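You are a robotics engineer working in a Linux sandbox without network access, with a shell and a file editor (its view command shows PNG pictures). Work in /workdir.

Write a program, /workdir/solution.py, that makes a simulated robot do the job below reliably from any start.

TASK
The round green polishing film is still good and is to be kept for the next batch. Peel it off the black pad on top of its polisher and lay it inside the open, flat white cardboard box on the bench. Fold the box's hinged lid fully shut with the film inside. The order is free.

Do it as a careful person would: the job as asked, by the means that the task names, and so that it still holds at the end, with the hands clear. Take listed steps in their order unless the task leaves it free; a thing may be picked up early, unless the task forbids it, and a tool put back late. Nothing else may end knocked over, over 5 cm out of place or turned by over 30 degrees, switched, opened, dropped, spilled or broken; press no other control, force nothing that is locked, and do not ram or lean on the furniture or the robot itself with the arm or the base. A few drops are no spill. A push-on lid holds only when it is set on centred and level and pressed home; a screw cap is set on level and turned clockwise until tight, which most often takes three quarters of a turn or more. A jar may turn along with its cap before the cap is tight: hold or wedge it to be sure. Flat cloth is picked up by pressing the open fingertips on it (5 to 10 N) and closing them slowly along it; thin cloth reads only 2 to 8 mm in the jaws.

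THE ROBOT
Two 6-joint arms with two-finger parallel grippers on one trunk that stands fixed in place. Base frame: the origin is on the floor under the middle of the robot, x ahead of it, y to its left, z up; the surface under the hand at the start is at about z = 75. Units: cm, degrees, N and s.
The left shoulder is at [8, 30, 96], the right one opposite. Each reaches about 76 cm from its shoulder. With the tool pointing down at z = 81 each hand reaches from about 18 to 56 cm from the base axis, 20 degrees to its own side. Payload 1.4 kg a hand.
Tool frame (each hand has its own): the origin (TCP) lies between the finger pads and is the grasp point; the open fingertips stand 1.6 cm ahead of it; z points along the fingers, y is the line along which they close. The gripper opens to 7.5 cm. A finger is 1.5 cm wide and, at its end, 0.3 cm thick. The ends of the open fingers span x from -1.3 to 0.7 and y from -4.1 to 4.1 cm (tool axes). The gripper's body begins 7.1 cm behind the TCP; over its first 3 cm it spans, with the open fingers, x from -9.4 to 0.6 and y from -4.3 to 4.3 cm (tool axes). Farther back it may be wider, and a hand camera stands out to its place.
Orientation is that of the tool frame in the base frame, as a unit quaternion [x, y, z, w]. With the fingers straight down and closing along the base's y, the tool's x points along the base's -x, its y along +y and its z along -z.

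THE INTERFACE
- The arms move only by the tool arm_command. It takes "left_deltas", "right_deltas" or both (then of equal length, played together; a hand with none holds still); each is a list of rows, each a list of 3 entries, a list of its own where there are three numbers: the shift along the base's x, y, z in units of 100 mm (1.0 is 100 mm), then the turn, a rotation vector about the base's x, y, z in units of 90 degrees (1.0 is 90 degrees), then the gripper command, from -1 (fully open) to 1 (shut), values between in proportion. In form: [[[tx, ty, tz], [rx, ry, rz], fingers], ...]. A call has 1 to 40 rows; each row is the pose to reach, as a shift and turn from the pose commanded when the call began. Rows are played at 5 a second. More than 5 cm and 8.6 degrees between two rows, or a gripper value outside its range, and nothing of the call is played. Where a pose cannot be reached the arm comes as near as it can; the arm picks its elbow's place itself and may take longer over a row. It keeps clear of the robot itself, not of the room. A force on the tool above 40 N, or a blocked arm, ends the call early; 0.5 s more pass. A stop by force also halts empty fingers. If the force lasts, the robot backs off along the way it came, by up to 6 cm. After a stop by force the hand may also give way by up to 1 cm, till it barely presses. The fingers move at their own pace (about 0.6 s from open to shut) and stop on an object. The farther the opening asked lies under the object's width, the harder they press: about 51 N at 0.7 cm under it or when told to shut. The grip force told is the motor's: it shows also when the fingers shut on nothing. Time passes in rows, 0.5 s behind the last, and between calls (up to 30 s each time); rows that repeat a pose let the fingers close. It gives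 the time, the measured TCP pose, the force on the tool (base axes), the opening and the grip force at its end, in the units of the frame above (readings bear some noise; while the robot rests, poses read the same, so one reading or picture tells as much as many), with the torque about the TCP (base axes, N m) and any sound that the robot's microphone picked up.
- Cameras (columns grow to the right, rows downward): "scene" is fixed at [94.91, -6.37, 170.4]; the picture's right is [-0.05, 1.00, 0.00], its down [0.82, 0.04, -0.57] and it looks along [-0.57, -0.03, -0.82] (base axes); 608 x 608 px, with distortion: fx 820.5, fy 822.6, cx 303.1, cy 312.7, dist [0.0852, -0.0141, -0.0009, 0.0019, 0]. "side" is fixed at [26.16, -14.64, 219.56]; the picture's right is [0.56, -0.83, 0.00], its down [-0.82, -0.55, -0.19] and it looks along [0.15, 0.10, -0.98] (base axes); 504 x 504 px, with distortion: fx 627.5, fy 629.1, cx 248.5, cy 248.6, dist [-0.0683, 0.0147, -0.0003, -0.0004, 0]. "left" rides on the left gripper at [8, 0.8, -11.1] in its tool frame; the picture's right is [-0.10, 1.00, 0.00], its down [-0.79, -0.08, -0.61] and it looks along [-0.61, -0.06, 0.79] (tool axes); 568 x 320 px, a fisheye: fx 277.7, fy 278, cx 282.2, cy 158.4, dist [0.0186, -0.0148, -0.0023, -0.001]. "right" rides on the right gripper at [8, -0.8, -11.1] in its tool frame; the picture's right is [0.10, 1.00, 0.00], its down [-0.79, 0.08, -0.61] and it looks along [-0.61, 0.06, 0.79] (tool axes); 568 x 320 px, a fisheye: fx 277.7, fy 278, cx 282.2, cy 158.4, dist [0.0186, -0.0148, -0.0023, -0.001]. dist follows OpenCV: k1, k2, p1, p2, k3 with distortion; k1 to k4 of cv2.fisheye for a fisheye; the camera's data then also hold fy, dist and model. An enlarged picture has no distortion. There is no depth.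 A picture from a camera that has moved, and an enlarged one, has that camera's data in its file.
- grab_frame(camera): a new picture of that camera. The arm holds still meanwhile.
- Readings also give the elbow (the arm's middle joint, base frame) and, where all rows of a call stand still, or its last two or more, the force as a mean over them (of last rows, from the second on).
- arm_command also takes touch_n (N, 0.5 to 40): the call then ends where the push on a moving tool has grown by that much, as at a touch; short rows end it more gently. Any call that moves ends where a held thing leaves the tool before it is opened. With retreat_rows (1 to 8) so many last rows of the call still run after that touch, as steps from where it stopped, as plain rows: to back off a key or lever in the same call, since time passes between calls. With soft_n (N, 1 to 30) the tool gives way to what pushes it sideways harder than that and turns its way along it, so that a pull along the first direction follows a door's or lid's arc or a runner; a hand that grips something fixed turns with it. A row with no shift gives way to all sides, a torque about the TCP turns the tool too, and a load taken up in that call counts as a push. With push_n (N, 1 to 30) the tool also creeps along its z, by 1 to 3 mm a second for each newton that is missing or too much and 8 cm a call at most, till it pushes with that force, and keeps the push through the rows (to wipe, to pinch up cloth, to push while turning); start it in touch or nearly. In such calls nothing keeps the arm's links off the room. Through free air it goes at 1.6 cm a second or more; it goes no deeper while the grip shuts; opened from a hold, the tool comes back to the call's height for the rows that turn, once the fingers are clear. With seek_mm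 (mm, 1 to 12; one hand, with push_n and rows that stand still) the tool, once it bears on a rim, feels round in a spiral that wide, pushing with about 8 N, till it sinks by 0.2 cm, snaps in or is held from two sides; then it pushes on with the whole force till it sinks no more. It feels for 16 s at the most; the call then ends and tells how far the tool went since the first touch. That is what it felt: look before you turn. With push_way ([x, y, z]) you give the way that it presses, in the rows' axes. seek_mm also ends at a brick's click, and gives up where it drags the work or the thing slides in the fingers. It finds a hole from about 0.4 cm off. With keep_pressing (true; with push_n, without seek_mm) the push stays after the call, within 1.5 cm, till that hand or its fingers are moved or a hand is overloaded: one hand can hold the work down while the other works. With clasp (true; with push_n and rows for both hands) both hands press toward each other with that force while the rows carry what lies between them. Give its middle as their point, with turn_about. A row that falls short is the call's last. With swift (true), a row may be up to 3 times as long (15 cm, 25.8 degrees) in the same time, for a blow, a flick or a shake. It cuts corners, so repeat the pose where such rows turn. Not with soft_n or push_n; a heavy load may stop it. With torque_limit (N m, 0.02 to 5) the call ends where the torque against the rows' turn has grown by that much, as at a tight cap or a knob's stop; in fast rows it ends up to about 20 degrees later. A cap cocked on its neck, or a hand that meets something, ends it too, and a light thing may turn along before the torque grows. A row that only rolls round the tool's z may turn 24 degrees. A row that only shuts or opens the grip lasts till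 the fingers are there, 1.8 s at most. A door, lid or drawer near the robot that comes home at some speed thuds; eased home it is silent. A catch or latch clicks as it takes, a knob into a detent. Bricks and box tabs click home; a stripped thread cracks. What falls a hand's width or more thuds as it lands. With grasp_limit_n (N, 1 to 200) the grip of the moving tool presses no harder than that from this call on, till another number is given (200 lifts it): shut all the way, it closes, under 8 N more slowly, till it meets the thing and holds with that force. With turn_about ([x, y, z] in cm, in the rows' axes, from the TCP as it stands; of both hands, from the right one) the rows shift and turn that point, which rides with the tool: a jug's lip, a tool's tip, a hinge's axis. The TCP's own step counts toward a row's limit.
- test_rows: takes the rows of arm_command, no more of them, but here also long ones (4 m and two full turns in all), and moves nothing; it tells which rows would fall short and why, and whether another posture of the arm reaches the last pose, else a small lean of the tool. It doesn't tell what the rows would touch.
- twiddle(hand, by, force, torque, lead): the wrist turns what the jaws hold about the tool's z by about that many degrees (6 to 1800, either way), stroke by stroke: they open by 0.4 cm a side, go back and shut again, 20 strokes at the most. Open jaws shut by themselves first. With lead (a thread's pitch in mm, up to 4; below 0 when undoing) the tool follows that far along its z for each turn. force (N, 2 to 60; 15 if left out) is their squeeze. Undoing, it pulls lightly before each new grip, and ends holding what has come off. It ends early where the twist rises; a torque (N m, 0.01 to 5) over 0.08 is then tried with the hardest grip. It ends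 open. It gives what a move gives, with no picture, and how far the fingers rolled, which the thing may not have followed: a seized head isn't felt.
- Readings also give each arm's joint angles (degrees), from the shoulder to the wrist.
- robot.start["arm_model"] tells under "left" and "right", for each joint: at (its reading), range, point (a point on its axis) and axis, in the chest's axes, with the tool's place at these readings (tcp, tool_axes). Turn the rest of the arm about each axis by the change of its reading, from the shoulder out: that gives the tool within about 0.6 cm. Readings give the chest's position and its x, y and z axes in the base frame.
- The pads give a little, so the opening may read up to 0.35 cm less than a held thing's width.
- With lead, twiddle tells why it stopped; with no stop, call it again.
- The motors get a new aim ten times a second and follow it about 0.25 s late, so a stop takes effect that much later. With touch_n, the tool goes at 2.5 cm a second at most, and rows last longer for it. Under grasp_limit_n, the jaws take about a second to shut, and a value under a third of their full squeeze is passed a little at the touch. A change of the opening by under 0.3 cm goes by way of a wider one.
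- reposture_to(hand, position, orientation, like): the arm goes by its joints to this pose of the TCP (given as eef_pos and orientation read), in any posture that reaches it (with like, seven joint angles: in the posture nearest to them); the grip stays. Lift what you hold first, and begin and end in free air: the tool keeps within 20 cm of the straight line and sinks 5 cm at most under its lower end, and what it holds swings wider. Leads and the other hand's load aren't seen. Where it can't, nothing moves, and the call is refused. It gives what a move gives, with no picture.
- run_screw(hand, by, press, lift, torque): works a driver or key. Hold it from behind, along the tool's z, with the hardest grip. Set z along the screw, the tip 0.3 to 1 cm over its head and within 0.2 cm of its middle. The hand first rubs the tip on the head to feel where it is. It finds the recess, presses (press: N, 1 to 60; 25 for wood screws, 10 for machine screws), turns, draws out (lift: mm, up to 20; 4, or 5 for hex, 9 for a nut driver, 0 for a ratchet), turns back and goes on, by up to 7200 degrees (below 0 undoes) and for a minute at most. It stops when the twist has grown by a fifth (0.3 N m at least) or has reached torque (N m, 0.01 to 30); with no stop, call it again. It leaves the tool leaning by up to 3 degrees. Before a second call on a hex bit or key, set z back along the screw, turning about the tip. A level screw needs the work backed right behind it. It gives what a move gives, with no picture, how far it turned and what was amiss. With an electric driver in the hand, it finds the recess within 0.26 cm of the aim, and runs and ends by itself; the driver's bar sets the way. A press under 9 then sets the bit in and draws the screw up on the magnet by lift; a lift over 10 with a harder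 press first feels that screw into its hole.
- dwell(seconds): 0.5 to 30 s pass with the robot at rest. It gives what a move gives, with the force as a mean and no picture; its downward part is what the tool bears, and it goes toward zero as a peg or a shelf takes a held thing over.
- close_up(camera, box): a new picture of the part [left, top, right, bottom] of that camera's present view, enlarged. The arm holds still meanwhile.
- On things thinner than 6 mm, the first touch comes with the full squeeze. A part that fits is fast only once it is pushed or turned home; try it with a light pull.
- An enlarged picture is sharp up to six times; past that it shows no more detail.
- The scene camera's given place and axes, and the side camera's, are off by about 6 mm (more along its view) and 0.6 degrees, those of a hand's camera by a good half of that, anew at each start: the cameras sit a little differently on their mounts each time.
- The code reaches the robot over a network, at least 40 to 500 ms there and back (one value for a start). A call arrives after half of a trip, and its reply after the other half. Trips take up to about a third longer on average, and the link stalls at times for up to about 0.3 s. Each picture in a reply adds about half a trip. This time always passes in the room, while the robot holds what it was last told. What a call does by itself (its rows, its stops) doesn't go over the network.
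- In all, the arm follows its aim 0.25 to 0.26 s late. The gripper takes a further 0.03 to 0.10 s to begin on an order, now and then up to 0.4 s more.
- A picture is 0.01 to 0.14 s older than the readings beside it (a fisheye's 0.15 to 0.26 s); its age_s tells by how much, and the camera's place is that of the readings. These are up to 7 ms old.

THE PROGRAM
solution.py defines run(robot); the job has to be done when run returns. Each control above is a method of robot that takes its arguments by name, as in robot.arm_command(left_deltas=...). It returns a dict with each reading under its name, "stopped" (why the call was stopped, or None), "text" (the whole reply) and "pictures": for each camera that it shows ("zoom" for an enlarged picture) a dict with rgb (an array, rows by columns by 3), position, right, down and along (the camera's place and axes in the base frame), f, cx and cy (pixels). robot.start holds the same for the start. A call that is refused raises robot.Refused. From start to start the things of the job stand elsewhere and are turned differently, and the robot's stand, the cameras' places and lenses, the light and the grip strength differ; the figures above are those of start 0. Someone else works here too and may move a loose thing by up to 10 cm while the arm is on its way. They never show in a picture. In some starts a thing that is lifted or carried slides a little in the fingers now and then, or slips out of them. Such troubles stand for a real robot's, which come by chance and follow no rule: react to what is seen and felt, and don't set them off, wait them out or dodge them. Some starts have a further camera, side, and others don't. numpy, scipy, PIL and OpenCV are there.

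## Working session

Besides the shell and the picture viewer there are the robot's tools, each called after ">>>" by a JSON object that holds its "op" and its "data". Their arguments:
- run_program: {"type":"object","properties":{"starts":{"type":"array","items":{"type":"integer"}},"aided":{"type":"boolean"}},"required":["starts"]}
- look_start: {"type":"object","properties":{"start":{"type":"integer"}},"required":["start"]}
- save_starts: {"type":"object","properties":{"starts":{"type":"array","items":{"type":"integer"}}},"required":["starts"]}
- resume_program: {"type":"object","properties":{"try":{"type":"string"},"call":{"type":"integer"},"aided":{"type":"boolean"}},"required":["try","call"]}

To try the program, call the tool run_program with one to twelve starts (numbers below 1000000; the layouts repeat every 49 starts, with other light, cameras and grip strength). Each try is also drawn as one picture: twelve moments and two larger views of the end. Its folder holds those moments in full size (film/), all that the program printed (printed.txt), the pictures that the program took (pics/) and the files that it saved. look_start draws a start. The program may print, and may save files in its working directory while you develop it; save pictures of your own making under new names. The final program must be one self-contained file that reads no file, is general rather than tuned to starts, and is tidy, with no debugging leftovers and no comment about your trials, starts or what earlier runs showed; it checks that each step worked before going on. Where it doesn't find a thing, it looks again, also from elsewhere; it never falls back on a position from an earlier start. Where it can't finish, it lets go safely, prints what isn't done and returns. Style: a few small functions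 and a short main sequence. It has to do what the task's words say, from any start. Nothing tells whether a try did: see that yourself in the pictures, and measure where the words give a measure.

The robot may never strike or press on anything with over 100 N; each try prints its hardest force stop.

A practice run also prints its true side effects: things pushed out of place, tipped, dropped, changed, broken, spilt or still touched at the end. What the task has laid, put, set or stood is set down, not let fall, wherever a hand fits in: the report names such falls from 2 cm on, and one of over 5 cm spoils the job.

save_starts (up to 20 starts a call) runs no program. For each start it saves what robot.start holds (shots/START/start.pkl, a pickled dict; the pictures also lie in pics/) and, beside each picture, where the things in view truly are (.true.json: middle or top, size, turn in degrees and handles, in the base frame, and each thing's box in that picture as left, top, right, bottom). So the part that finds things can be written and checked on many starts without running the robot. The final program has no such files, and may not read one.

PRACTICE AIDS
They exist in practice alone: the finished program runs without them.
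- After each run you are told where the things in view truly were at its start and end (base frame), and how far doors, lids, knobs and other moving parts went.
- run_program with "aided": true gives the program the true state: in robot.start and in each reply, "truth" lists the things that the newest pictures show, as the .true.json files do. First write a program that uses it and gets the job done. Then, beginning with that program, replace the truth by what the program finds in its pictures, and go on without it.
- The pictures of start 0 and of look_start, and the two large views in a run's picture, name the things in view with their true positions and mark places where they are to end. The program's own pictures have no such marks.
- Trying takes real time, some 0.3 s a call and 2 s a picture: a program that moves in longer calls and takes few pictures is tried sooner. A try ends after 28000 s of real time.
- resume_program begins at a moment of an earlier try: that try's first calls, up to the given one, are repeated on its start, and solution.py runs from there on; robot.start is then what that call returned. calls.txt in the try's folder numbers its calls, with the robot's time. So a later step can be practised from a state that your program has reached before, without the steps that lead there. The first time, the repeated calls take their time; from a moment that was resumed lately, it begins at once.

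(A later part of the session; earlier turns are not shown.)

>>> {"op": "run_program", "data": {"starts": [2024,2025,2028,2033,2055,2010,2013,2017,2021,2038,2044,2050]}}

```text
start 2024: the program ran to its end; ended at 96 s after 47 calls; force stops 0; side effects: none; picture: runs/048_start2024/film.png
truly, at the start (base frame, cm): polishing film middle [71.8, -1.9, 101.9]; lapping film box middle [42.8, -10.0, 75.7], turned -27.0 degrees; film box lid middle [47.9, -0.2, 82.3], turned to 124.8 degrees (shut 0.0, open 125.0); waste water tub middle [51.0, -33.5, 80.0], turned -90.0 degrees; mains switch middle [53.4, 38.4, 78.5], turned to 12.0 degrees (shut -12.0, open 12.0); short-tailed cable coil middle [37.4, 47.3, 76.1], turned -90.0 degrees; bottle cap middle [56.3, 16.7, 90.2], turned -70.0 degrees; jog key middle [55.4, 45.6, 87.0], slid to -0.0 (shut 0.0, open 0.1); water bottle middle [56.3, 16.7, 82.8], turned -70.0 degrees; down key middle [55.4, 47.9, 87.0], slid to -0.0 (shut 0.0, open 0.1); masking tape roll middle [59.4, 27.3, 76.0], turned -60.0 degrees; up key middle [55.4, 50.1, 87.0], slid to -0.0 (shut 0.0, open 0.1); mains switch middle [53.9, -10.2, 78.5], turned to 12.0 degrees (shut -12.0, open 12.0); front right clamp lever middle [59.7, 37.4, 104.3], turned to 112.0 degrees (shut 0.0, open 115.0); mode key middle [55.4, 52.4, 87.0], slid to -0.0 (shut 0.0, open 0.1); start key middle [55.9, -7.5, 87.0], slid to -0.0 (shut 0.0, open 0.1)
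truly, at the end (base frame, cm): polishing film middle [61.0, -10.2, 104.7]; lapping film box middle [42.8, -10.0, 75.7], turned -27.0 degrees; film box lid middle [47.9, -0.2, 82.3], turned to 124.8 degrees (shut 0.0, open 125.0); front right clamp lever middle [61.9, -12.9, 104.3], turned to 0.0 degrees (shut 0.0, open 115.0); front left clamp lever middle [61.4, 8.6, 104.3], turned to 0.0 degrees (shut 0.0, open 115.0); rubber polishing pad middle [71.8, -2.0, 101.6], turned -90.0 degrees; platen crank middle [71.1, -2.2, 100.0], turned to 0.0 degrees (shut 0.0, open 360.0); platen middle [71.8, -1.9, 100.8], turned to -0.0 degrees (shut 0.0, open 360.0); start key middle [55.9, -7.5, 87.0], slid to -0.0 (shut 0.0, open 0.1); clear key middle [55.9, -5.3, 87.0], slid to -0.0 (shut 0.0, open 0.1); back right clamp lever middle [80.1, -13.1, 104.3], turned to 0.0 degrees (shut 0.0, open 115.0); jog key middle [56.0, -3.0, 87.0], slid to -0.0 (shut 0.0, open 0.1); down key middle [56.0, -0.8, 87.0], slid to -0.0 (shut 0.0, open 0.1); up key middle [56.0, 1.5, 87.0], slid to -0.0 (shut 0.0, open 0.1); mode key middle [56.1, 3.7, 87.0], slid to -0.0 (shut 0.0, open 0.1); front right clamp lever middle [59.7, 37.4, 104.3], turned to 112.0 degrees (shut 0.0, open 115.0)
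truly, parts that move: film box lid turns from 0 (shut) to 125 (open) degrees: 124.8 at the start, 124.8 to 124.8 on the way, 124.8 at the end; mains switch turns from -12 (shut) to 12 (open) degrees: 12 at the start, 12 to 12 on the way, 12 at the end; jog key slides from 0 (shut) to 1 (open) mm: -0 at the start, -0 to -0 on the way, -0 at the end; down key slides from 0 (shut) to 1 (open) mm: -0 at the start, -0 to -0 on the way, -0 at the end; up key slides from 0 (shut) to 1 (open) mm: -0 at the start, -0 to -0 on the way, -0 at the end; mains switch turns from -12 (shut) to 12 (open) degrees: 12 at the start, 12 to 12 on the way, 12 at the end; front right clamp lever turns from 0 (shut) to 115 (open) degrees: 112 at the start, 0 to 112 on the way, 0 at the end; mode key slides from 0 (shut) to 1 (open) mm: -0 at the start, -0 to -0 on the way, -0 at the end
Not done: the film is not in the box and the lid is not shut (the film is not seen on its pad).

start 2025: the program ran to its end; ended at 269 s after 120 calls; force stops 0; side effects: none; picture: runs/048_start2025/film.png
truly, at the start (base frame, cm): polishing film middle [76.9, 24.6, 101.9]; lapping film box middle [54.0, 3.7, 75.7], turned 141.0 degrees; film box lid middle [47.0, -4.9, 82.3], turned to 125.0 degrees (shut 0.0, open 125.0); bottle cap middle [52.8, 26.9, 90.2], turned -25.0 degrees; start key middle [34.8, 43.5, 87.0], slid to -0.0 (shut 0.0, open 0.1); water bottle middle [52.8, 26.9, 82.8], turned -25.0 degrees; mains switch middle [35.4, 40.2, 78.5], turned to 12.0 degrees (shut -12.0, open 12.0); masking tape roll middle [47.4, 36.6, 76.0], turned -15.0 degrees; clear key middle [33.2, 45.1, 87.0], slid to -0.0 (shut 0.0, open 0.1); jog key middle [31.6, 46.7,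 87.0], slid to -0.0 (shut 0.0, open 0.1); front right clamp lever middle [40.5, 43.9, 104.3], turned to 112.0 degrees (shut 0.0, open 115.0); mode key middle [61.8, 17.5, 87.0], slid to -0.0 (shut 0.0, open 0.1); short-tailed cable coil middle [17.7, 35.1, 76.1], turned -45.0 degrees; rubber polishing pad middle [60.2, 45.6, 81.5], turned -48.0 degrees; rubber polishing pad middle [60.5, 45.2, 81.5], turned -48.0 degrees; rubber polishing pad middle [60.9, 44.8, 81.5], turned -48.0 degrees
truly, at the end (base frame, cm): polishing film middle [54.4, 3.8, 75.4]; lapping film box middle [54.0, 3.7, 75.7], turned 141.0 degrees; film box lid middle [54.1, 3.8, 76.5], turned to -0.0 degrees (shut 0.0, open 125.0); front left clamp lever middle [62.1, 24.8, 104.3], turned to 0.0 degrees (shut 0.0, open 115.0); bottle cap middle [52.8, 26.9, 90.2], turned -25.0 degrees; mode key middle [61.8, 17.5, 87.0], slid to -0.0 (shut 0.0, open 0.1); up key middle [63.3, 15.9, 87.0], slid to -0.0 (shut 0.0, open 0.1); down key middle [64.9, 14.3, 87.0], slid to -0.0 (shut 0.0, open 0.1); jog key middle [66.5, 12.7, 87.0], slid to -0.0 (shut 0.0, open 0.1); water bottle middle [52.8, 26.9, 82.8], turned -25.0 degrees; clear key middle [68.0, 11.1, 87.0], slid to -0.0 (shut 0.0, open 0.1); start key middle [69.6, 9.5, 87.0], slid to -0.0 (shut 0.0, open 0.1); rubber polishing pad middle [76.9, 24.7, 101.6], turned -45.0 degrees; platen middle [76.9, 24.6, 100.8], turned to -0.0 degrees (shut 0.0, open 360.0); front right clamp lever middle [77.6, 9.9, 104.3], turned to 0.0 degrees (shut 0.0, open 115.0); front right clamp lever middle [40.5, 43.9, 104.3], turned to 112.0 degrees (shut 0.0, open 115.0)
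truly, parts that move: film box lid turns from 0 (shut) to 125 (open) degrees: 125 at the start, 0 to 125 on the way, -0 at the end; start key slides from 0 (shut) to 1 (open) mm: -0 at the start, -0 to -0 on the way, -0 at the end; mains switch turns from -12 (shut) to 12 (open) degrees: 12 at the start, 12 to 12 on the way, 12 at the end; clear key slides from 0 (shut) to 1 (open) mm: -0 at the start, -0 to -0 on the way, -0 at the end; jog key slides from 0 (shut) to 1 (open) mm: -0 at the start, -0 to -0 on the way, -0 at the end; front right clamp lever turns from 0 (shut) to 115 (open) degrees: 112 at the start, 0 to 112 on the way, 0 at the end; mode key slides from 0 (shut) to 1 (open) mm: -0 at the start, -0 to -0 on the way, -0 at the end; front left clamp lever turns from 0 (shut) to 115 (open) degrees: 0 at the start, 0 to 115 on the way, 0 at the end
Done: the film lies in the box and the lid is shut.

start 2028: the program ran to its end; ended at 311 s after 134 calls; force stops 0; side effects: none; picture: runs/048_start2028/film.png
truly, at the start (base frame, cm): polishing film middle [74.1, -27.4, 101.9]; lapping film box middle [58.7, -1.4, 75.7], turned 33.0 degrees; film box lid middle [52.6, 7.8, 82.3], turned to 125.0 degrees (shut 0.0, open 125.0); waste water tub middle [37.1, -35.0, 80.0], turned -135.0 degrees; mains switch middle [55.6, -20.6, 78.5], turned to 12.0 degrees (shut -12.0, open 12.0); start key middle [59.0, -20.1, 87.0], slid to -0.0 (shut 0.0, open 0.1); clear key middle [60.6, -18.5, 87.0], slid to -0.0 (shut 0.0, open 0.1); bottle cap middle [39.2, -54.1, 90.2], turned -115.0 degrees; water bottle middle [39.2, -54.1, 82.8], turned -115.0 degrees; front right clamp lever middle [59.4, -28.1, 104.3], turned to 0.0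 degrees (shut 0.0, open 115.0); jog key middle [62.2, -17.0, 87.0], slid to -0.0 (shut 0.0, open 0.1); lint-free wipe middle [53.8, -47.1, 75.1]; down key middle [63.8, -15.4, 87.0], slid to -0.0 (shut 0.0, open 0.1); up key middle [65.4, -13.8, 87.0], slid to -0.0 (shut 0.0, open 0.1); mode key middle [67.0, -12.3, 87.0], slid to -0.0 (shut 0.0, open 0.1); second fibre polisher middle [71.7, -25.3, 91.2], turned -136.0 degrees
truly, at the end (base frame, cm): polishing film middle [58.9, -1.1, 75.7]; lapping film box middle [58.7, -1.4, 75.7], turned 33.0 degrees; film box lid middle [58.7, -1.5, 76.5], turned to -0.0 degrees (shut 0.0, open 125.0); waste water tub middle [37.1, -35.0, 80.0], turned -135.0 degrees; bottle cap middle [39.2, -54.1, 90.2], turned -115.0 degrees; front right clamp lever middle [59.4, -28.1, 104.3], turned to 0.0 degrees (shut 0.0, open 115.0); bottle cap middle [76.4, -3.3, 90.2], turned -115.0 degrees; water bottle middle [39.2, -54.1, 82.8], turned -115.0 degrees; mode key middle [67.0, -12.3, 87.0], slid to -0.0 (shut 0.0, open 0.1); up key middle [65.4, -13.8, 87.0], slid to -0.0 (shut 0.0, open 0.1); front left clamp lever middle [74.3, -12.6, 104.3], turned to 0.0 degrees (shut 0.0, open 115.0); down key middle [63.8, -15.4, 87.0], slid to -0.0 (shut 0.0, open 0.1); jog key middle [62.2, -17.0, 87.0], slid to -0.0 (shut 0.0, open 0.1); clear key middle [60.6, -18.5, 87.0], slid to -0.0 (shut 0.0, open 0.1); start key middle [59.0, -20.1, 87.0], slid to -0.0 (shut 0.0, open 0.1); water bottle middle [76.4, -3.3, 82.8], turned -115.0 degrees
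truly, parts that move: film box lid turns from 0 (shut) to 125 (open) degrees: 125 at the start, -0 to 125 on the way, -0 at the end; mains switch turns from -12 (shut) to 12 (open) degrees: 12 at the start, 12 to 12 on the way, 12 at the end; start key slides from 0 (shut) to 1 (open) mm: -0 at the start, -0 to -0 on the way, -0 at the end; clear key slides from 0 (shut) to 1 (open) mm: -0 at the start, -0 to -0 on the way, -0 at the end; front right clamp lever turns from 0 (shut) to 115 (open) degrees: 0 at the start, 0 to 0 on the way, 0 at the end; jog key slides from 0 (shut) to 1 (open) mm: -0 at the start, -0 to -0 on the way, -0 at the end; down key slides from 0 (shut) to 1 (open) mm: -0 at the start, -0 to -0 on the way, -0 at the end; up key slides from 0 (shut) to 1 (open) mm: -0 at the start, -0 to -0 on the way, -0 at the end
Done: the film lies in the box and the lid is shut.

start 2033: the program ran to its end; ended at 328 s after 143 calls; force stops 0; side effects: none; picture: runs/048_start2033/film.png
truly, at the start (base frame, cm): polishing film middle [76.9, 17.6, 101.9]; lapping film box middle [53.5, -1.3, 75.7], turned -167.0 degrees; film box lid middle [55.9, -12.1, 82.3], turned to 125.0 degrees (shut 0.0, open 125.0); bottle cap middle [52.8, 19.8, 90.2], turned -25.0 degrees; water bottle middle [52.8, 19.8, 82.8], turned -25.0 degrees; masking tape roll middle [47.4, 29.5, 76.0], turned -15.0 degrees; rubber polishing pad middle [60.2, 38.5, 81.5], turned -48.0 degrees; rubber polishing pad middle [60.5, 38.1, 81.5], turned -48.0 degrees; rubber polishing pad middle [60.9, 37.7, 81.5], turned -48.0 degrees; rubber polishing pad middle [61.3, 37.3, 81.5], turned -48.0 degrees; rubber polishing pad middle [61.7, 36.9, 81.5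], turned -48.0 degrees; start key middle [34.8, 36.4, 87.0], slid to -0.0 (shut 0.0, open 0.1); mains switch middle [35.4, 33.1, 78.5], turned to 12.0 degrees (shut -12.0, open 12.0); clear plastic tub middle [63.6, 34.6, 78.7], turned -48.0 degrees; clear plastic bag middle [67.5, 30.6, 82.4]; front right clamp lever middle [40.5, 36.9, 104.3], turned to 112.0 degrees (shut 0.0, open 115.0)
truly, at the end (base frame, cm): polishing film middle [53.3, -0.9, 75.4]; lapping film box middle [53.4, -1.3, 75.7], turned -167.0 degrees; film box lid middle [53.4, -1.2, 76.5], turned to -0.0 degrees (shut 0.0, open 125.0); front right clamp lever middle [40.5, 36.9, 104.3], turned to 112.0 degrees (shut 0.0, open 115.0); jog key middle [31.6, 39.6, 87.0], slid to -0.0 (shut 0.0, open 0.1); clear key middle [33.2, 38.0, 87.0], slid to -0.0 (shut 0.0, open 0.1); down key middle [30.1, 41.2, 87.0], slid to -0.0 (shut 0.0, open 0.1); start key middle [34.8, 36.4, 87.0], slid to -0.0 (shut 0.0, open 0.1); polishing film middle [41.9, 51.7, 101.9]; rubber polishing pad middle [41.9, 51.7, 101.6], turned -45.0 degrees; platen middle [41.9, 51.7, 100.8], turned to 0.0 degrees (shut 0.0, open 360.0); mains switch middle [35.4, 33.1, 78.5], turned to 12.0 degrees (shut -12.0, open 12.0); short-tailed cable coil middle [17.7, 28.0, 76.1], turned -45.0 degrees; first fibre polisher middle [39.9, 49.2, 91.2], turned -45.0 degrees; cable tail middle [15.6, 43.9, 77.2]; clear key middle [68.0, 4.0, 87.0], slid to -0.0 (shut 0.0, open 0.1)
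truly, parts that move: film box lid turns from 0 (shut) to 125 (open) degrees: 125 at the start, -0 to 125 on the way, -0 at the end; start key slides from 0 (shut) to 1 (open) mm: -0 at the start, -0 to -0 on the way, -0 at the end; mains switch turns from -12 (shut) to 12 (open) degrees: 12 at the start, 12 to 12 on the way, 12 at the end; front right clamp lever turns from 0 (shut) to 115 (open) degrees: 112 at the start, 0 to 112 on the way, 112 at the end; front left clamp lever turns from 0 (shut) to 115 (open) degrees: 0 at the start, 0 to 115 on the way, 0 at the end; up key slides from 0 (shut) to 1 (open) mm: -0 at the start, -0 to -0 on the way, -0 at the end; platen turns from 0 (shut) to 360 (open) degrees: 0 at the start, 0 to 0 on the way, 0 at the end; back right clamp lever turns from 0 (shut) to 115 (open) degrees: 115 at the start, 0 to 115 on the way, 115 at the end
Done: the film lies in the box and the lid is shut.

start 2055: the program ran to its end; ended at 266 s after 118 calls; force stops 0; side effects: none; picture: runs/048_start2055/film.png
truly, at the start (base frame, cm): polishing film middle [76.9, 31.7, 101.9]; lapping film box middle [59.3, 8.9, 75.7], turned 125.0 degrees; film box lid middle [50.1, 2.6, 82.3], turned to 125.0 degrees (shut 0.0, open 125.0); bottle cap middle [52.8, 33.9, 90.2], turned -25.0 degrees; water bottle middle [52.8, 33.9, 82.8], turned -25.0 degrees; masking tape roll middle [47.4, 43.6, 76.0], turned -15.0 degrees; mains switch middle [35.4, 47.2, 78.5], turned to 12.0 degrees (shut -12.0, open 12.0); start key middle [34.8, 50.6, 87.0], slid to -0.0 (shut 0.0, open 0.1); mode key middle [61.8, 24.6, 87.0], slid to -0.0 (shut 0.0, open 0.1); clear key middle [33.2, 52.2, 87.0], slid to -0.0 (shut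 0.0, open 0.1); up key middle [63.3, 23.0, 87.0], slid to -0.0 (shut 0.0, open 0.1); jog key middle [31.6, 53.8, 87.0], slid to -0.0 (shut 0.0, open 0.1); front right clamp lever middle [40.5, 51.0, 104.3], turned to 112.0 degrees (shut 0.0, open 115.0); down key middle [64.9, 21.4, 87.0], slid to -0.0 (shut 0.0, open 0.1); down key middle [30.1, 55.3, 87.0], slid to -0.0 (shut 0.0, open 0.1); front left clamp lever middle [62.1, 31.8, 104.3], turned to 0.0 degrees (shut 0.0, open 115.0)
truly, at the end (base frame, cm): polishing film middle [59.4, 9.2, 75.5]; lapping film box middle [58.9, 9.3, 75.7], turned 126.0 degrees; film box lid middle [59.0, 9.3, 76.5], turned to -0.0 degrees (shut 0.0, open 125.0); front left clamp lever middle [62.1, 31.8, 104.3], turned to -0.0 degrees (shut 0.0, open 115.0); bottle cap middle [52.8, 33.9, 90.2], turned -25.0 degrees; mode key middle [61.8, 24.6, 87.0], slid to -0.0 (shut 0.0, open 0.1); up key middle [63.3, 23.0, 87.0], slid to -0.0 (shut 0.0, open 0.1); down key middle [64.9, 21.4, 87.0], slid to -0.0 (shut 0.0, open 0.1); jog key middle [66.5, 19.8, 87.0], slid to -0.0 (shut 0.0, open 0.1); clear key middle [68.0, 18.2, 87.0], slid to -0.0 (shut 0.0, open 0.1); water bottle middle [52.8, 33.9, 82.8], turned -25.0 degrees; start key middle [69.6, 16.6, 87.0], slid to -0.0 (shut 0.0, open 0.1); front right clamp lever middle [77.6, 17.0, 104.3], turned to 0.0 degrees (shut 0.0, open 115.0); rubber polishing pad middle [76.9, 31.7, 101.6], turned -45.0 degrees; platen middle [76.9, 31.7, 100.8], turned to -0.0 degrees (shut 0.0, open 360.0); front right clamp lever middle [40.5, 51.0, 104.3], turned to 112.0 degrees (shut 0.0, open 115.0)
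truly, parts that move: film box lid turns from 0 (shut) to 125 (open) degrees: 125 at the start, -0 to 125 on the way, -0 at the end; mains switch turns from -12 (shut) to 12 (open) degrees: 12 at the start, 12 to 12 on the way, 12 at the end; start key slides from 0 (shut) to 1 (open) mm: -0 at the start, -0 to -0 on the way, -0 at the end; mode key slides from 0 (shut) to 1 (open) mm: -0 at the start, -0 to -0 on the way, -0 at the end; clear key slides from 0 (shut) to 1 (open) mm: -0 at the start, -0 to -0 on the way, -0 at the end; up key slides from 0 (shut) to 1 (open) mm: -0 at the start, -0 to -0 on the way, -0 at the end; jog key slides from 0 (shut) to 1 (open) mm: -0 at the start, -0 to -0 on the way, -0 at the end; front right clamp lever turns from 0 (shut) to 115 (open) degrees: 112 at the start, 0 to 112 on the way, 0 at the end
Done: the film lies in the box and the lid is shut.

start 2010: the program ran to its end; ended at 219 s after 103 calls; force stops 0; side effects: none; picture: runs/048_start2010/film.png
truly, at the start (base frame, cm): polishing film middle [66.8, 8.1, 101.9]; lapping film box middle [39.3, 0.6, 75.7], turned 174.0 degrees; film box lid middle [38.1, -10.4, 82.3], turned to 125.0 degrees (shut 0.0, open 125.0); bottle cap middle [51.3, 26.7, 90.2], turned -70.0 degrees; waste water tub middle [46.0, -23.5, 80.0], turned -90.0 degrees; water bottle middle [51.3, 26.7, 82.8], turned -70.0 degrees; mode key middle [51.1, 13.7, 87.0], slid to -0.0 (shut 0.0, open 0.1); masking tape roll middle [54.4, 37.3, 76.0], turned -60.0 degrees; up key middle [51.0, 11.5, 87.0], slid to -0.0 (shut 0.0, open 0.1); bottle cap middle [61.0, -35.5, 90.2], turned -70.0 degrees; mains switch middle [48.4, 48.4, 78.5], turned to 12.0 degrees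 (shut -12.0, open 12.0); water bottle middle [61.0, -35.5, 82.8], turned -70.0 degrees; down key middle [51.0, 9.2, 87.0], slid to -0.0 (shut 0.0, open 0.1); start key middle [50.4, 51.2, 87.0], slid to -0.0 (shut 0.0, open 0.1); jog key middle [51.0, 7.0, 87.0], slid to -0.0 (shut 0.0, open 0.1); front left clamp lever middle [56.4, 18.6, 104.3], turned to 0.0 degrees (shut 0.0, open 115.0)
truly, at the end (base frame, cm): polishing film middle [39.7, 0.5, 75.5]; lapping film box middle [39.3, 0.6, 75.7], turned 174.0 degrees; film box lid middle [39.3, 0.7, 76.5], turned to -0.0 degrees (shut 0.0, open 125.0); front right clamp lever middle [56.9, -2.9, 104.3], turned to 0.0 degrees (shut 0.0, open 115.0); start key middle [50.9, 2.5, 87.0], slid to -0.0 (shut 0.0, open 0.1); clear key middle [50.9, 4.7, 87.0], slid to -0.0 (shut 0.0, open 0.1); jog key middle [51.0, 7.0, 87.0], slid to -0.0 (shut 0.0, open 0.1); down key middle [51.0, 9.2, 87.0], slid to -0.0 (shut 0.0, open 0.1); up key middle [51.0, 11.5, 87.0], slid to -0.0 (shut 0.0, open 0.1); mains switch middle [48.9, -0.2, 78.5], turned to 12.0 degrees (shut -12.0, open 12.0); rubber polishing pad middle [66.8, 8.1, 101.6], turned -90.0 degrees; platen middle [66.8, 8.1, 100.8], turned to -0.0 degrees (shut 0.0, open 360.0); mode key middle [51.1, 13.7, 87.0], slid to -0.0 (shut 0.0, open 0.1); front left clamp lever middle [56.4, 18.6, 104.3], turned to 0.0 degrees (shut 0.0, open 115.0); second fibre polisher middle [63.6, 7.8, 91.2], turned -91.0 degrees; waste water tub middle [46.0, -23.5, 80.0], turned -90.0 degrees
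truly, parts that move: film box lid turns from 0 (shut) to 125 (open) degrees: 125 at the start, -0 to 125 on the way, -0 at the end; mode key slides from 0 (shut) to 1 (open) mm: -0 at the start, -0 to -0 on the way, -0 at the end; up key slides from 0 (shut) to 1 (open) mm: -0 at the start, -0 to -0 on the way, -0 at the end; mains switch turns from -12 (shut) to 12 (open) degrees: 12 at the start, 12 to 12 on the way, 12 at the end; down key slides from 0 (shut) to 1 (open) mm: -0 at the start, -0 to -0 on the way, -0 at the end; start key slides from 0 (shut) to 1 (open) mm: -0 at the start, -0 to -0 on the way, -0 at the end; jog key slides from 0 (shut) to 1 (open) mm: -0 at the start, -0 to -0 on the way, -0 at the end; front left clamp lever turns from 0 (shut) to 115 (open) degrees: 0 at the start, 0 to 0 on the way, 0 at the end
Done: the film lies in the box and the lid is shut.

start 2013: the program ran to its end; ended at 264 s after 118 calls; force stops 0; side effects: none; picture: runs/048_start2013/film.png
truly, at the start (base frame, cm): polishing film middle [71.8, -6.9, 101.9]; lapping film box middle [41.7, -2.8, 75.7], turned 14.0 degrees; film box lid middle [39.0, 7.9, 82.3], turned to 125.0 degrees (shut 0.0, open 125.0); waste water tub middle [51.0, -38.5, 80.0], turned -90.0 degrees; mains switch middle [53.4, 33.4, 78.5], turned to 12.0 degrees (shut -12.0, open 12.0); short-tailed cable coil middle [37.4, 42.3, 76.1], turned -90.0 degrees; mains switch middle [53.9, -15.2, 78.5], turned to 12.0 degrees (shut -12.0, open 12.0); mode key middle [55.4, 47.4, 87.0], slid to -0.0 (shut 0.0, open 0.1); start key middle [55.9, -12.5, 87.0], slid to -0.0 (shut 0.0, open 0.1); masking tape roll middle [59.4, 22.3, 76.0], turned -60.0 degrees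; bottle cap middle [56.3, 11.7, 90.2], turned -70.0 degrees; water bottle middle [56.3, 11.7, 82.8], turned -70.0 degrees; front right clamp lever middle [59.7, 32.4, 104.3], turned to 112.0 degrees (shut 0.0, open 115.0); clear key middle [55.9, -10.3, 87.0], slid to -0.0 (shut 0.0, open 0.1); cable tail middle [52.1, 50.4, 77.2]; jog key middle [56.0, -8.0, 87.0], slid to -0.0 (shut 0.0, open 0.1)
truly, at the end (base frame, cm): polishing film middle [41.9, -2.7, 75.4]; lapping film box middle [41.8, -3.0, 75.7], turned 14.0 degrees; film box lid middle [41.8, -3.1, 76.5], turned to -0.0 degrees (shut 0.0, open 125.0); front left clamp lever middle [61.4, 3.6, 104.3], turned to 0.0 degrees (shut 0.0, open 115.0); bottle cap middle [56.3, 11.7, 90.2], turned -70.0 degrees; mode key middle [56.1, -1.3, 87.0], slid to -0.0 (shut 0.0, open 0.1); up key middle [56.0, -3.5, 87.0], slid to -0.0 (shut 0.0, open 0.1); down key middle [56.0, -5.8, 87.0], slid to -0.0 (shut 0.0, open 0.1); jog key middle [56.0, -8.0, 87.0], slid to -0.0 (shut 0.0, open 0.1); water bottle middle [56.3, 11.7, 82.8], turned -70.0 degrees; clear key middle [55.9, -10.3, 87.0], slid to -0.0 (shut 0.0, open 0.1); start key middle [55.9, -12.5, 87.0], slid to -0.0 (shut 0.0, open 0.1); front right clamp lever middle [61.9, -17.9, 104.3], turned to 0.0 degrees (shut 0.0, open 115.0); front right clamp lever middle [59.7, 32.4, 104.3], turned to 112.0 degrees (shut 0.0, open 115.0); rubber polishing pad middle [71.8, -6.9, 101.6], turned -90.0 degrees; platen middle [71.8, -6.9, 100.8], turned to -0.0 degrees (shut 0.0, open 360.0)
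truly, parts that move: film box lid turns from 0 (shut) to 125 (open) degrees: 125 at the start, -0 to 125 on the way, -0 at the end; mains switch turns from -12 (shut) to 12 (open) degrees: 12 at the start, 12 to 12 on the way, 12 at the end; mains switch turns from -12 (shut) to 12 (open) degrees: 12 at the start, 12 to 12 on the way, 12 at the end; mode key slides from 0 (shut) to 1 (open) mm: -0 at the start, -0 to -0 on the way, -0 at the end; start key slides from 0 (shut) to 1 (open) mm: -0 at the start, -0 to -0 on the way, -0 at the end; front right clamp lever turns from 0 (shut) to 115 (open) degrees: 112 at the start, 0 to 112 on the way, 0 at the end; clear key slides from 0 (shut) to 1 (open) mm: -0 at the start, -0 to -0 on the way, -0 at the end; jog key slides from 0 (shut) to 1 (open) mm: -0 at the start, -0 to -0 on the way, -0 at the end
Done: the film lies in the box and the lid is shut.

start 2017: the program ran to its end; ended at 221 s after 106 calls; force stops 0; side effects: none; picture: runs/048_start2017/film.png
truly, at the start (base frame, cm): polishing film middle [71.8, -6.9, 101.9]; lapping film box middle [42.5, -14.5, 75.7], turned 90.0 degrees; film box lid middle [31.4, -14.6, 82.3], turned to 125.0 degrees (shut 0.0, open 125.0); mains switch middle [53.4, 33.4, 78.5], turned to 12.0 degrees (shut -12.0, open 12.0); waste water tub middle [51.0, -38.5, 80.0], turned -90.0 degrees; short-tailed cable coil middle [37.4, 42.3, 76.1], turned -90.0 degrees; mains switch middle [53.9, -15.2, 78.5], turned to 12.0 degrees (shut -12.0, open 12.0); mode key middle [55.4, 47.4, 87.0], slid to -0.0 (shut 0.0, open 0.1); start key middle [55.9, -12.5, 87.0], slid to -0.0 (shut 0.0, open 0.1); masking tape roll middle [59.4, 22.3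, 76.0], turned -60.0 degrees; bottle cap middle [56.3, 11.7, 90.2], turned -70.0 degrees; front right clamp lever middle [59.7, 32.4, 104.3], turned to 112.0 degrees (shut 0.0, open 115.0); water bottle middle [56.3, 11.7, 82.8], turned -70.0 degrees; clear key middle [55.9, -10.3, 87.0], slid to -0.0 (shut 0.0, open 0.1); cable tail middle [52.1, 50.4, 77.2]; jog key middle [56.0, -8.0, 87.0], slid to -0.0 (shut 0.0, open 0.1)
truly, at the end (base frame, cm): polishing film middle [43.2, -14.5, 75.4]; lapping film box middle [42.9, -14.4, 75.7], turned 90.0 degrees; film box lid middle [43.0, -14.4, 76.5], turned to -0.0 degrees (shut 0.0, open 125.0); front right clamp lever middle [61.9, -17.9, 104.3], turned to 0.0 degrees (shut 0.0, open 115.0); start key middle [55.9, -12.5, 87.0], slid to -0.0 (shut 0.0, open 0.1); clear key middle [55.9, -10.3, 87.0], slid to -0.0 (shut 0.0, open 0.1); jog key middle [56.0, -8.0, 87.0], slid to -0.0 (shut 0.0, open 0.1); down key middle [56.0, -5.8, 87.0], slid to -0.0 (shut 0.0, open 0.1); up key middle [56.0, -3.5, 87.0], slid to -0.0 (shut 0.0, open 0.1); mains switch middle [53.9, -15.2, 78.5], turned to 12.0 degrees (shut -12.0, open 12.0); mode key middle [56.1, -1.3, 87.0], slid to -0.0 (shut 0.0, open 0.1); platen crank middle [71.1, -7.2, 100.0], turned to 0.0 degrees (shut 0.0, open 360.0); waste water tub middle [51.0, -38.5, 80.0], turned -90.0 degrees; rubber polishing pad middle [71.8, -6.9, 101.6], turned -90.0 degrees; platen middle [71.8, -6.9, 100.8], turned to -0.0 degrees (shut 0.0, open 360.0); front left clamp lever middle [61.4, 3.6, 104.3], turned to 0.0 degrees (shut 0.0, open 115.0)
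truly, parts that move: film box lid turns from 0 (shut) to 125 (open) degrees: 125 at the start, -0 to 125 on the way, -0 at the end; mains switch turns from -12 (shut) to 12 (open) degrees: 12 at the start, 12 to 12 on the way, 12 at the end; mains switch turns from -12 (shut) to 12 (open) degrees: 12 at the start, 12 to 12 on the way, 12 at the end; mode key slides from 0 (shut) to 1 (open) mm: -0 at the start, -0 to -0 on the way, -0 at the end; start key slides from 0 (shut) to 1 (open) mm: -0 at the start, -0 to -0 on the way, -0 at the end; front right clamp lever turns from 0 (shut) to 115 (open) degrees: 112 at the start, 0 to 112 on the way, 0 at the end; clear key slides from 0 (shut) to 1 (open) mm: -0 at the start, -0 to -0 on the way, -0 at the end; jog key slides from 0 (shut) to 1 (open) mm: -0 at the start, -0 to -0 on the way, -0 at the end
Done: the film lies in the box and the lid is shut.

start 2021: the program ran to its end; ended at 203 s after 92 calls; force stops 0; side effects: none; picture: runs/048_start2021/film.png
truly, at the start (base frame, cm): polishing film middle [71.8, -6.9, 101.9]; lapping film box middle [44.7, -10.5, 75.7], turned 85.0 degrees; film box lid middle [33.7, -9.5, 82.3], turned to 125.0 degrees (shut 0.0, open 125.0); start key middle [55.4, 36.2, 87.0], slid to -0.0 (shut 0.0, open 0.1); waste water tub middle [51.0, -38.5, 80.0], turned -90.0 degrees; mains switch middle [53.4, 33.4, 78.5], turned to 12.0 degrees (shut -12.0, open 12.0); short-tailed cable coil middle [37.4, 42.3, 76.1], turned -90.0 degrees; mains switch middle [53.9, -15.2, 78.5], turned to 12.0 degrees (shut -12.0, open 12.0); mode key middle [55.4, 47.4, 87.0], slid to -0.0 (shut 0.0, open 0.1); start key middle [55.9, -12.5, 87.0], slid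 to -0.0 (shut 0.0, open 0.1); masking tape roll middle [59.4, 22.3, 76.0], turned -60.0 degrees; bottle cap middle [56.3, 11.7, 90.2], turned -70.0 degrees; front right clamp lever middle [59.7, 32.4, 104.3], turned to 112.0 degrees (shut 0.0, open 115.0); water bottle middle [56.3, 11.7, 82.8], turned -70.0 degrees; clear key middle [55.9, -10.3, 87.0], slid to -0.0 (shut 0.0, open 0.1); cable tail middle [52.1, 50.4, 77.2]
truly, at the end (base frame, cm): polishing film middle [45.2, -10.6, 75.4]; lapping film box middle [45.0, -10.5, 75.7], turned 85.0 degrees; film box lid middle [45.1, -10.5, 76.5], turned to -0.0 degrees (shut 0.0, open 125.0); front right clamp lever middle [61.9, -17.9, 104.3], turned to 0.0 degrees (shut 0.0, open 115.0); start key middle [55.9, -12.5, 87.0], slid to -0.0 (shut 0.0, open 0.1); clear key middle [55.9, -10.3, 87.0], slid to -0.0 (shut 0.0, open 0.1); jog key middle [56.0, -8.0, 87.0], slid to -0.0 (shut 0.0, open 0.1); down key middle [56.0, -5.8, 87.0], slid to -0.0 (shut 0.0, open 0.1); up key middle [56.0, -3.5, 87.0], slid to -0.0 (shut 0.0, open 0.1); mode key middle [56.1, -1.3, 87.0], slid to -0.0 (shut 0.0, open 0.1); platen crank middle [71.1, -7.2, 100.0], turned to 0.0 degrees (shut 0.0, open 360.0); front left clamp lever middle [61.4, 3.6, 104.3], turned to 0.0 degrees (shut 0.0, open 115.0); mains switch middle [53.9, -15.2, 78.5], turned to 12.0 degrees (shut -12.0, open 12.0); rubber polishing pad middle [71.8, -6.9, 101.6], turned -90.0 degrees; platen middle [71.8, -6.9, 100.8], turned to -0.0 degrees (shut 0.0, open 360.0); second fibre polisher middle [68.6, -7.2, 91.2], turned -91.0 degrees
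truly, parts that move: film box lid turns from 0 (shut) to 125 (open) degrees: 125 at the start, -0 to 125 on the way, -0 at the end; start key slides from 0 (shut) to 1 (open) mm: -0 at the start, -0 to -0 on the way, -0 at the end; mains switch turns from -12 (shut) to 12 (open) degrees: 12 at the start, 12 to 12 on the way, 12 at the end; mains switch turns from -12 (shut) to 12 (open) degrees: 12 at the start, 12 to 12 on the way, 12 at the end; mode key slides from 0 (shut) to 1 (open) mm: -0 at the start, -0 to -0 on the way, -0 at the end; front right clamp lever turns from 0 (shut) to 115 (open) degrees: 112 at the start, 0 to 112 on the way, 0 at the end; clear key slides from 0 (shut) to 1 (open) mm: -0 at the start, -0 to -0 on the way, -0 at the end; jog key slides from 0 (shut) to 1 (open) mm: -0 at the start, -0 to -0 on the way, -0 at the end
Done: the film lies in the box and the lid is shut.

start 2038: the program ran to its end; ended at 194 s after 94 calls; force stops 0; side effects: none; picture: runs/048_start2038/film.png
truly, at the start (base frame, cm): polishing film middle [66.8, -1.9, 101.9]; lapping film box middle [35.3, -0.8, 75.7], turned -180.0 degrees; film box lid middle [35.4, -11.9, 82.3], turned to 125.0 degrees (shut 0.0, open 125.0); waste water tub middle [46.0, -33.5, 80.0], turned -90.0 degrees; start key middle [50.4, 41.2, 87.0], slid to -0.0 (shut 0.0, open 0.1); mains switch middle [48.4, 38.4, 78.5], turned to 12.0 degrees (shut -12.0, open 12.0); clear key middle [50.4, 43.4, 87.0], slid to -0.0 (shut 0.0, open 0.1); bottle cap middle [51.3, 16.7, 90.2], turned -70.0 degrees; jog key middle [50.4, 45.6, 87.0], slid to -0.0 (shut 0.0, open 0.1); water bottle middle [51.3, 16.7, 82.8], turned -70.0 degrees; masking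 tape roll middle [54.4, 27.3, 76.0], turned -60.0 degrees; down key middle [50.4, 47.9, 87.0], slid to -0.0 (shut 0.0, open 0.1); short-tailed cable coil middle [32.4, 47.3, 76.1], turned -90.0 degrees; up key middle [50.4, 50.1, 87.0], slid to -0.0 (shut 0.0, open 0.1); front right clamp lever middle [54.7, 37.4, 104.3], turned to 112.0 degrees (shut 0.0, open 115.0); mains switch middle [48.9, -10.2, 78.5], turned to 12.0 degrees (shut -12.0, open 12.0)
truly, at the end (base frame, cm): polishing film middle [35.7, -0.7, 75.4]; lapping film box middle [35.3, -0.8, 75.7], turned -180.0 degrees; film box lid middle [35.3, -0.7, 76.5], turned to -0.0 degrees (shut 0.0, open 125.0); front right clamp lever middle [56.9, -12.9, 104.3], turned to 0.0 degrees (shut 0.0, open 115.0); start key middle [50.9, -7.5, 87.0], slid to -0.0 (shut 0.0, open 0.1); clear key middle [50.9, -5.3, 87.0], slid to -0.0 (shut 0.0, open 0.1); jog key middle [51.0, -3.0, 87.0], slid to -0.0 (shut 0.0, open 0.1); down key middle [51.0, -0.8, 87.0], slid to -0.0 (shut 0.0, open 0.1); up key middle [51.0, 1.5, 87.0], slid to -0.0 (shut 0.0, open 0.1); front left clamp lever middle [56.4, 8.6, 104.3], turned to 0.0 degrees (shut 0.0, open 115.0); mode key middle [51.1, 3.7, 87.0], slid to -0.0 (shut 0.0, open 0.1); platen crank middle [66.1, -2.2, 100.0], turned to 0.0 degrees (shut 0.0, open 360.0); rubber polishing pad middle [66.8, -1.9, 101.6], turned -90.0 degrees; platen middle [66.8, -1.9, 100.8], turned to -0.0 degrees (shut 0.0, open 360.0); mains switch middle [48.9, -10.2, 78.5], turned to 12.0 degrees (shut -12.0, open 12.0); second fibre polisher middle [63.6, -2.2, 91.2], turned -91.0 degrees
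truly, parts that move: film box lid turns from 0 (shut) to 125 (open) degrees: 125 at the start, -0 to 125 on the way, -0 at the end; start key slides from 0 (shut) to 1 (open) mm: -0 at the start, -0 to -0 on the way, -0 at the end; mains switch turns from -12 (shut) to 12 (open) degrees: 12 at the start, 12 to 12 on the way, 12 at the end; clear key slides from 0 (shut) to 1 (open) mm: -0 at the start, -0 to -0 on the way, -0 at the end; jog key slides from 0 (shut) to 1 (open) mm: -0 at the start, -0 to -0 on the way, -0 at the end; down key slides from 0 (shut) to 1 (open) mm: -0 at the start, -0 to -0 on the way, -0 at the end; up key slides from 0 (shut) to 1 (open) mm: -0 at the start, -0 to -0 on the way, -0 at the end; front right clamp lever turns from 0 (shut) to 115 (open) degrees: 112 at the start, 0 to 112 on the way, 0 at the end
Done: the film lies in the box and the lid is shut.

start 2044: the program ran to its end; ended at 234 s after 99 calls; force stops 0; side effects: none; picture: runs/048_start2044/film.png
truly, at the start (base frame, cm): polishing film middle [66.8, -11.9, 101.9]; lapping film box middle [37.6, -2.9, 75.7], turned -12.0 degrees; film box lid middle [39.9, 7.9, 82.3], turned to 125.0 degrees (shut 0.0, open 125.0); short-tailed cable coil middle [32.4, 37.3, 76.1], turned -90.0 degrees; mains switch middle [48.9, -20.2, 78.5], turned to 12.0 degrees (shut -12.0, open 12.0); start key middle [50.9, -17.5, 87.0], slid to -0.0 (shut 0.0, open 0.1); waste water tub middle [46.0, -43.5, 80.0], turned -90.0 degrees; clear key middle [50.9, -15.3, 87.0], slid to -0.0 (shut 0.0, open 0.1); mains switch middle [48.4, 28.4, 78.5], turned to 12.0 degrees (shut -12.0, open 12.0); jog key middle [51.0, -13.0, 87.0], slid to -0.0 (shut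 0.0, open 0.1); down key middle [50.4, 37.9, 87.0], slid to -0.0 (shut 0.0, open 0.1); up key middle [50.4, 40.1, 87.0], slid to -0.0 (shut 0.0, open 0.1); down key middle [51.0, -10.8, 87.0], slid to -0.0 (shut 0.0, open 0.1); mode key middle [50.4, 42.4, 87.0], slid to -0.0 (shut 0.0, open 0.1); up key middle [51.0, -8.5, 87.0], slid to -0.0 (shut 0.0, open 0.1); front right clamp lever middle [56.9, -22.9, 104.3], turned to 0.0 degrees (shut 0.0, open 115.0)
truly, at the end (base frame, cm): polishing film middle [37.7, -2.7, 75.4]; lapping film box middle [37.6, -3.1, 75.7], turned -11.0 degrees; film box lid middle [37.5, -3.2, 76.5], turned to -0.0 degrees (shut 0.0, open 125.0); front left clamp lever middle [56.4, -1.4, 104.3], turned to 0.0 degrees (shut 0.0, open 115.0); bottle cap middle [51.3, 6.7, 90.2], turned -70.0 degrees; mode key middle [51.1, -6.3, 87.0], slid to -0.0 (shut 0.0, open 0.1); up key middle [51.0, -8.5, 87.0], slid to -0.0 (shut 0.0, open 0.1); down key middle [51.0, -10.8, 87.0], slid to -0.0 (shut 0.0, open 0.1); water bottle middle [51.3, 6.7, 82.8], turned -70.0 degrees; jog key middle [51.0, -13.0, 87.0], slid to -0.0 (shut 0.0, open 0.1); front right clamp lever middle [54.7, 27.4, 104.3], turned to 112.0 degrees (shut 0.0, open 115.0); clear key middle [50.9, -15.3, 87.0], slid to -0.0 (shut 0.0, open 0.1); start key middle [50.9, -17.5, 87.0], slid to -0.0 (shut 0.0, open 0.1); rubber polishing pad middle [66.7, -11.9, 101.6], turned -90.0 degrees; platen middle [66.8, -11.9, 100.8], turned to -0.0 degrees (shut 0.0, open 360.0); front right clamp lever middle [56.9, -22.9, 104.3], turned to 0.0 degrees (shut 0.0, open 115.0)
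truly, parts that move: film box lid turns from 0 (shut) to 125 (open) degrees: 125 at the start, -0 to 125 on the way, -0 at the end; mains switch turns from -12 (shut) to 12 (open) degrees: 12 at the start, 12 to 12 on the way, 12 at the end; start key slides from 0 (shut) to 1 (open) mm: -0 at the start, -0 to -0 on the way, -0 at the end; clear key slides from 0 (shut) to 1 (open) mm: -0 at the start, -0 to -0 on the way, -0 at the end; mains switch turns from -12 (shut) to 12 (open) degrees: 12 at the start, 12 to 12 on the way, 12 at the end; jog key slides from 0 (shut) to 1 (open) mm: -0 at the start, -0 to -0 on the way, -0 at the end; down key slides from 0 (shut) to 1 (open) mm: -0 at the start, -0 to -0 on the way, -0 at the end; up key slides from 0 (shut) to 1 (open) mm: -0 at the start, -0 to -0 on the way, -0 at the end
Done: the film lies in the box and the lid is shut.

start 2050: the program ran to its end; ended at 227 s after 108 calls; force stops 0; side effects: none; picture: runs/048_start2050/film.png
truly, at the start (base frame, cm): polishing film middle [71.8, 3.1, 101.9]; lapping film box middle [41.8, 0.4, 75.7], turned -22.0 degrees; film box lid middle [46.0, 10.6, 82.3], turned to 125.0 degrees (shut 0.0, open 125.0); waste water tub middle [51.0, -28.5, 80.0], turned -90.0 degrees; bottle cap middle [56.3, 21.7, 90.2], turned -70.0 degrees; water bottle middle [56.3, 21.7, 82.8], turned -70.0 degrees; start key middle [55.4, 46.2, 87.0], slid to -0.0 (shut 0.0, open 0.1); masking tape roll middle [59.4, 32.3, 76.0], turned -60.0 degrees; clear key middle [55.4, 48.4, 87.0], slid to -0.0 (shut 0.0, open 0.1); short-tailed cable coil middle [37.4, 52.3, 76.1], turned -90.0 degrees; jog key middle [55.4, 50.6, 87.0], slid to -0.0 (shut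 0.0, open 0.1); mode key middle [56.1, 8.7, 87.0], slid to -0.0 (shut 0.0, open 0.1); down key middle [55.4, 52.9, 87.0], slid to -0.0 (shut 0.0, open 0.1); bottle cap middle [66.0, -40.5, 90.2], turned -70.0 degrees; front right clamp lever middle [59.7, 42.4, 104.3], turned to 112.0 degrees (shut 0.0, open 115.0); up key middle [56.0, 6.5, 87.0], slid to -0.0 (shut 0.0, open 0.1)
truly, at the end (base frame, cm): polishing film middle [42.2, 0.1, 75.4]; lapping film box middle [41.9, 0.2, 75.7], turned -22.0 degrees; film box lid middle [41.8, 0.1, 76.5], turned to -0.0 degrees (shut 0.0, open 125.0); front left clamp lever middle [61.4, 13.6, 104.3], turned to 0.0 degrees (shut 0.0, open 115.0); mode key middle [56.1, 8.7, 87.0], slid to -0.0 (shut 0.0, open 0.1); up key middle [56.0, 6.5, 87.0], slid to -0.0 (shut 0.0, open 0.1); down key middle [56.0, 4.2, 87.0], slid to -0.0 (shut 0.0, open 0.1); jog key middle [56.0, 2.0, 87.0], slid to -0.0 (shut 0.0, open 0.1); clear key middle [55.9, -0.3, 87.0], slid to -0.0 (shut 0.0, open 0.1); bottle cap middle [56.3, 21.7, 90.2], turned -70.0 degrees; start key middle [55.9, -2.5, 87.0], slid to -0.0 (shut 0.0, open 0.1); front right clamp lever middle [61.9, -7.9, 104.3], turned to 0.0 degrees (shut 0.0, open 115.0); rubber polishing pad middle [71.8, 3.1, 101.6], turned -90.0 degrees; platen middle [71.8, 3.1, 100.8], turned to -0.0 degrees (shut 0.0, open 360.0); water bottle middle [56.3, 21.7, 82.8], turned -70.0 degrees; second fibre polisher middle [68.6, 2.8, 91.2], turned -91.0 degrees
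truly, parts that move: film box lid turns from 0 (shut) to 125 (open) degrees: 125 at the start, -0 to 125 on the way, -0 at the end; start key slides from 0 (shut) to 1 (open) mm: -0 at the start, -0 to -0 on the way, -0 at the end; clear key slides from 0 (shut) to 1 (open) mm: -0 at the start, -0 to -0 on the way, -0 at the end; jog key slides from 0 (shut) to 1 (open) mm: -0 at the start, -0 to -0 on the way, -0 at the end; mode key slides from 0 (shut) to 1 (open) mm: -0 at the start, -0 to -0 on the way, -0 at the end; down key slides from 0 (shut) to 1 (open) mm: -0 at the start, -0 to -0 on the way, -0 at the end; front right clamp lever turns from 0 (shut) to 115 (open) degrees: 112 at the start, 0 to 112 on the way, 0 at the end; up key slides from 0 (shut) to 1 (open) mm: -0 at the start, -0 to -0 on the way, -0 at the end
Done: the film lies in the box and the lid is shut.
```

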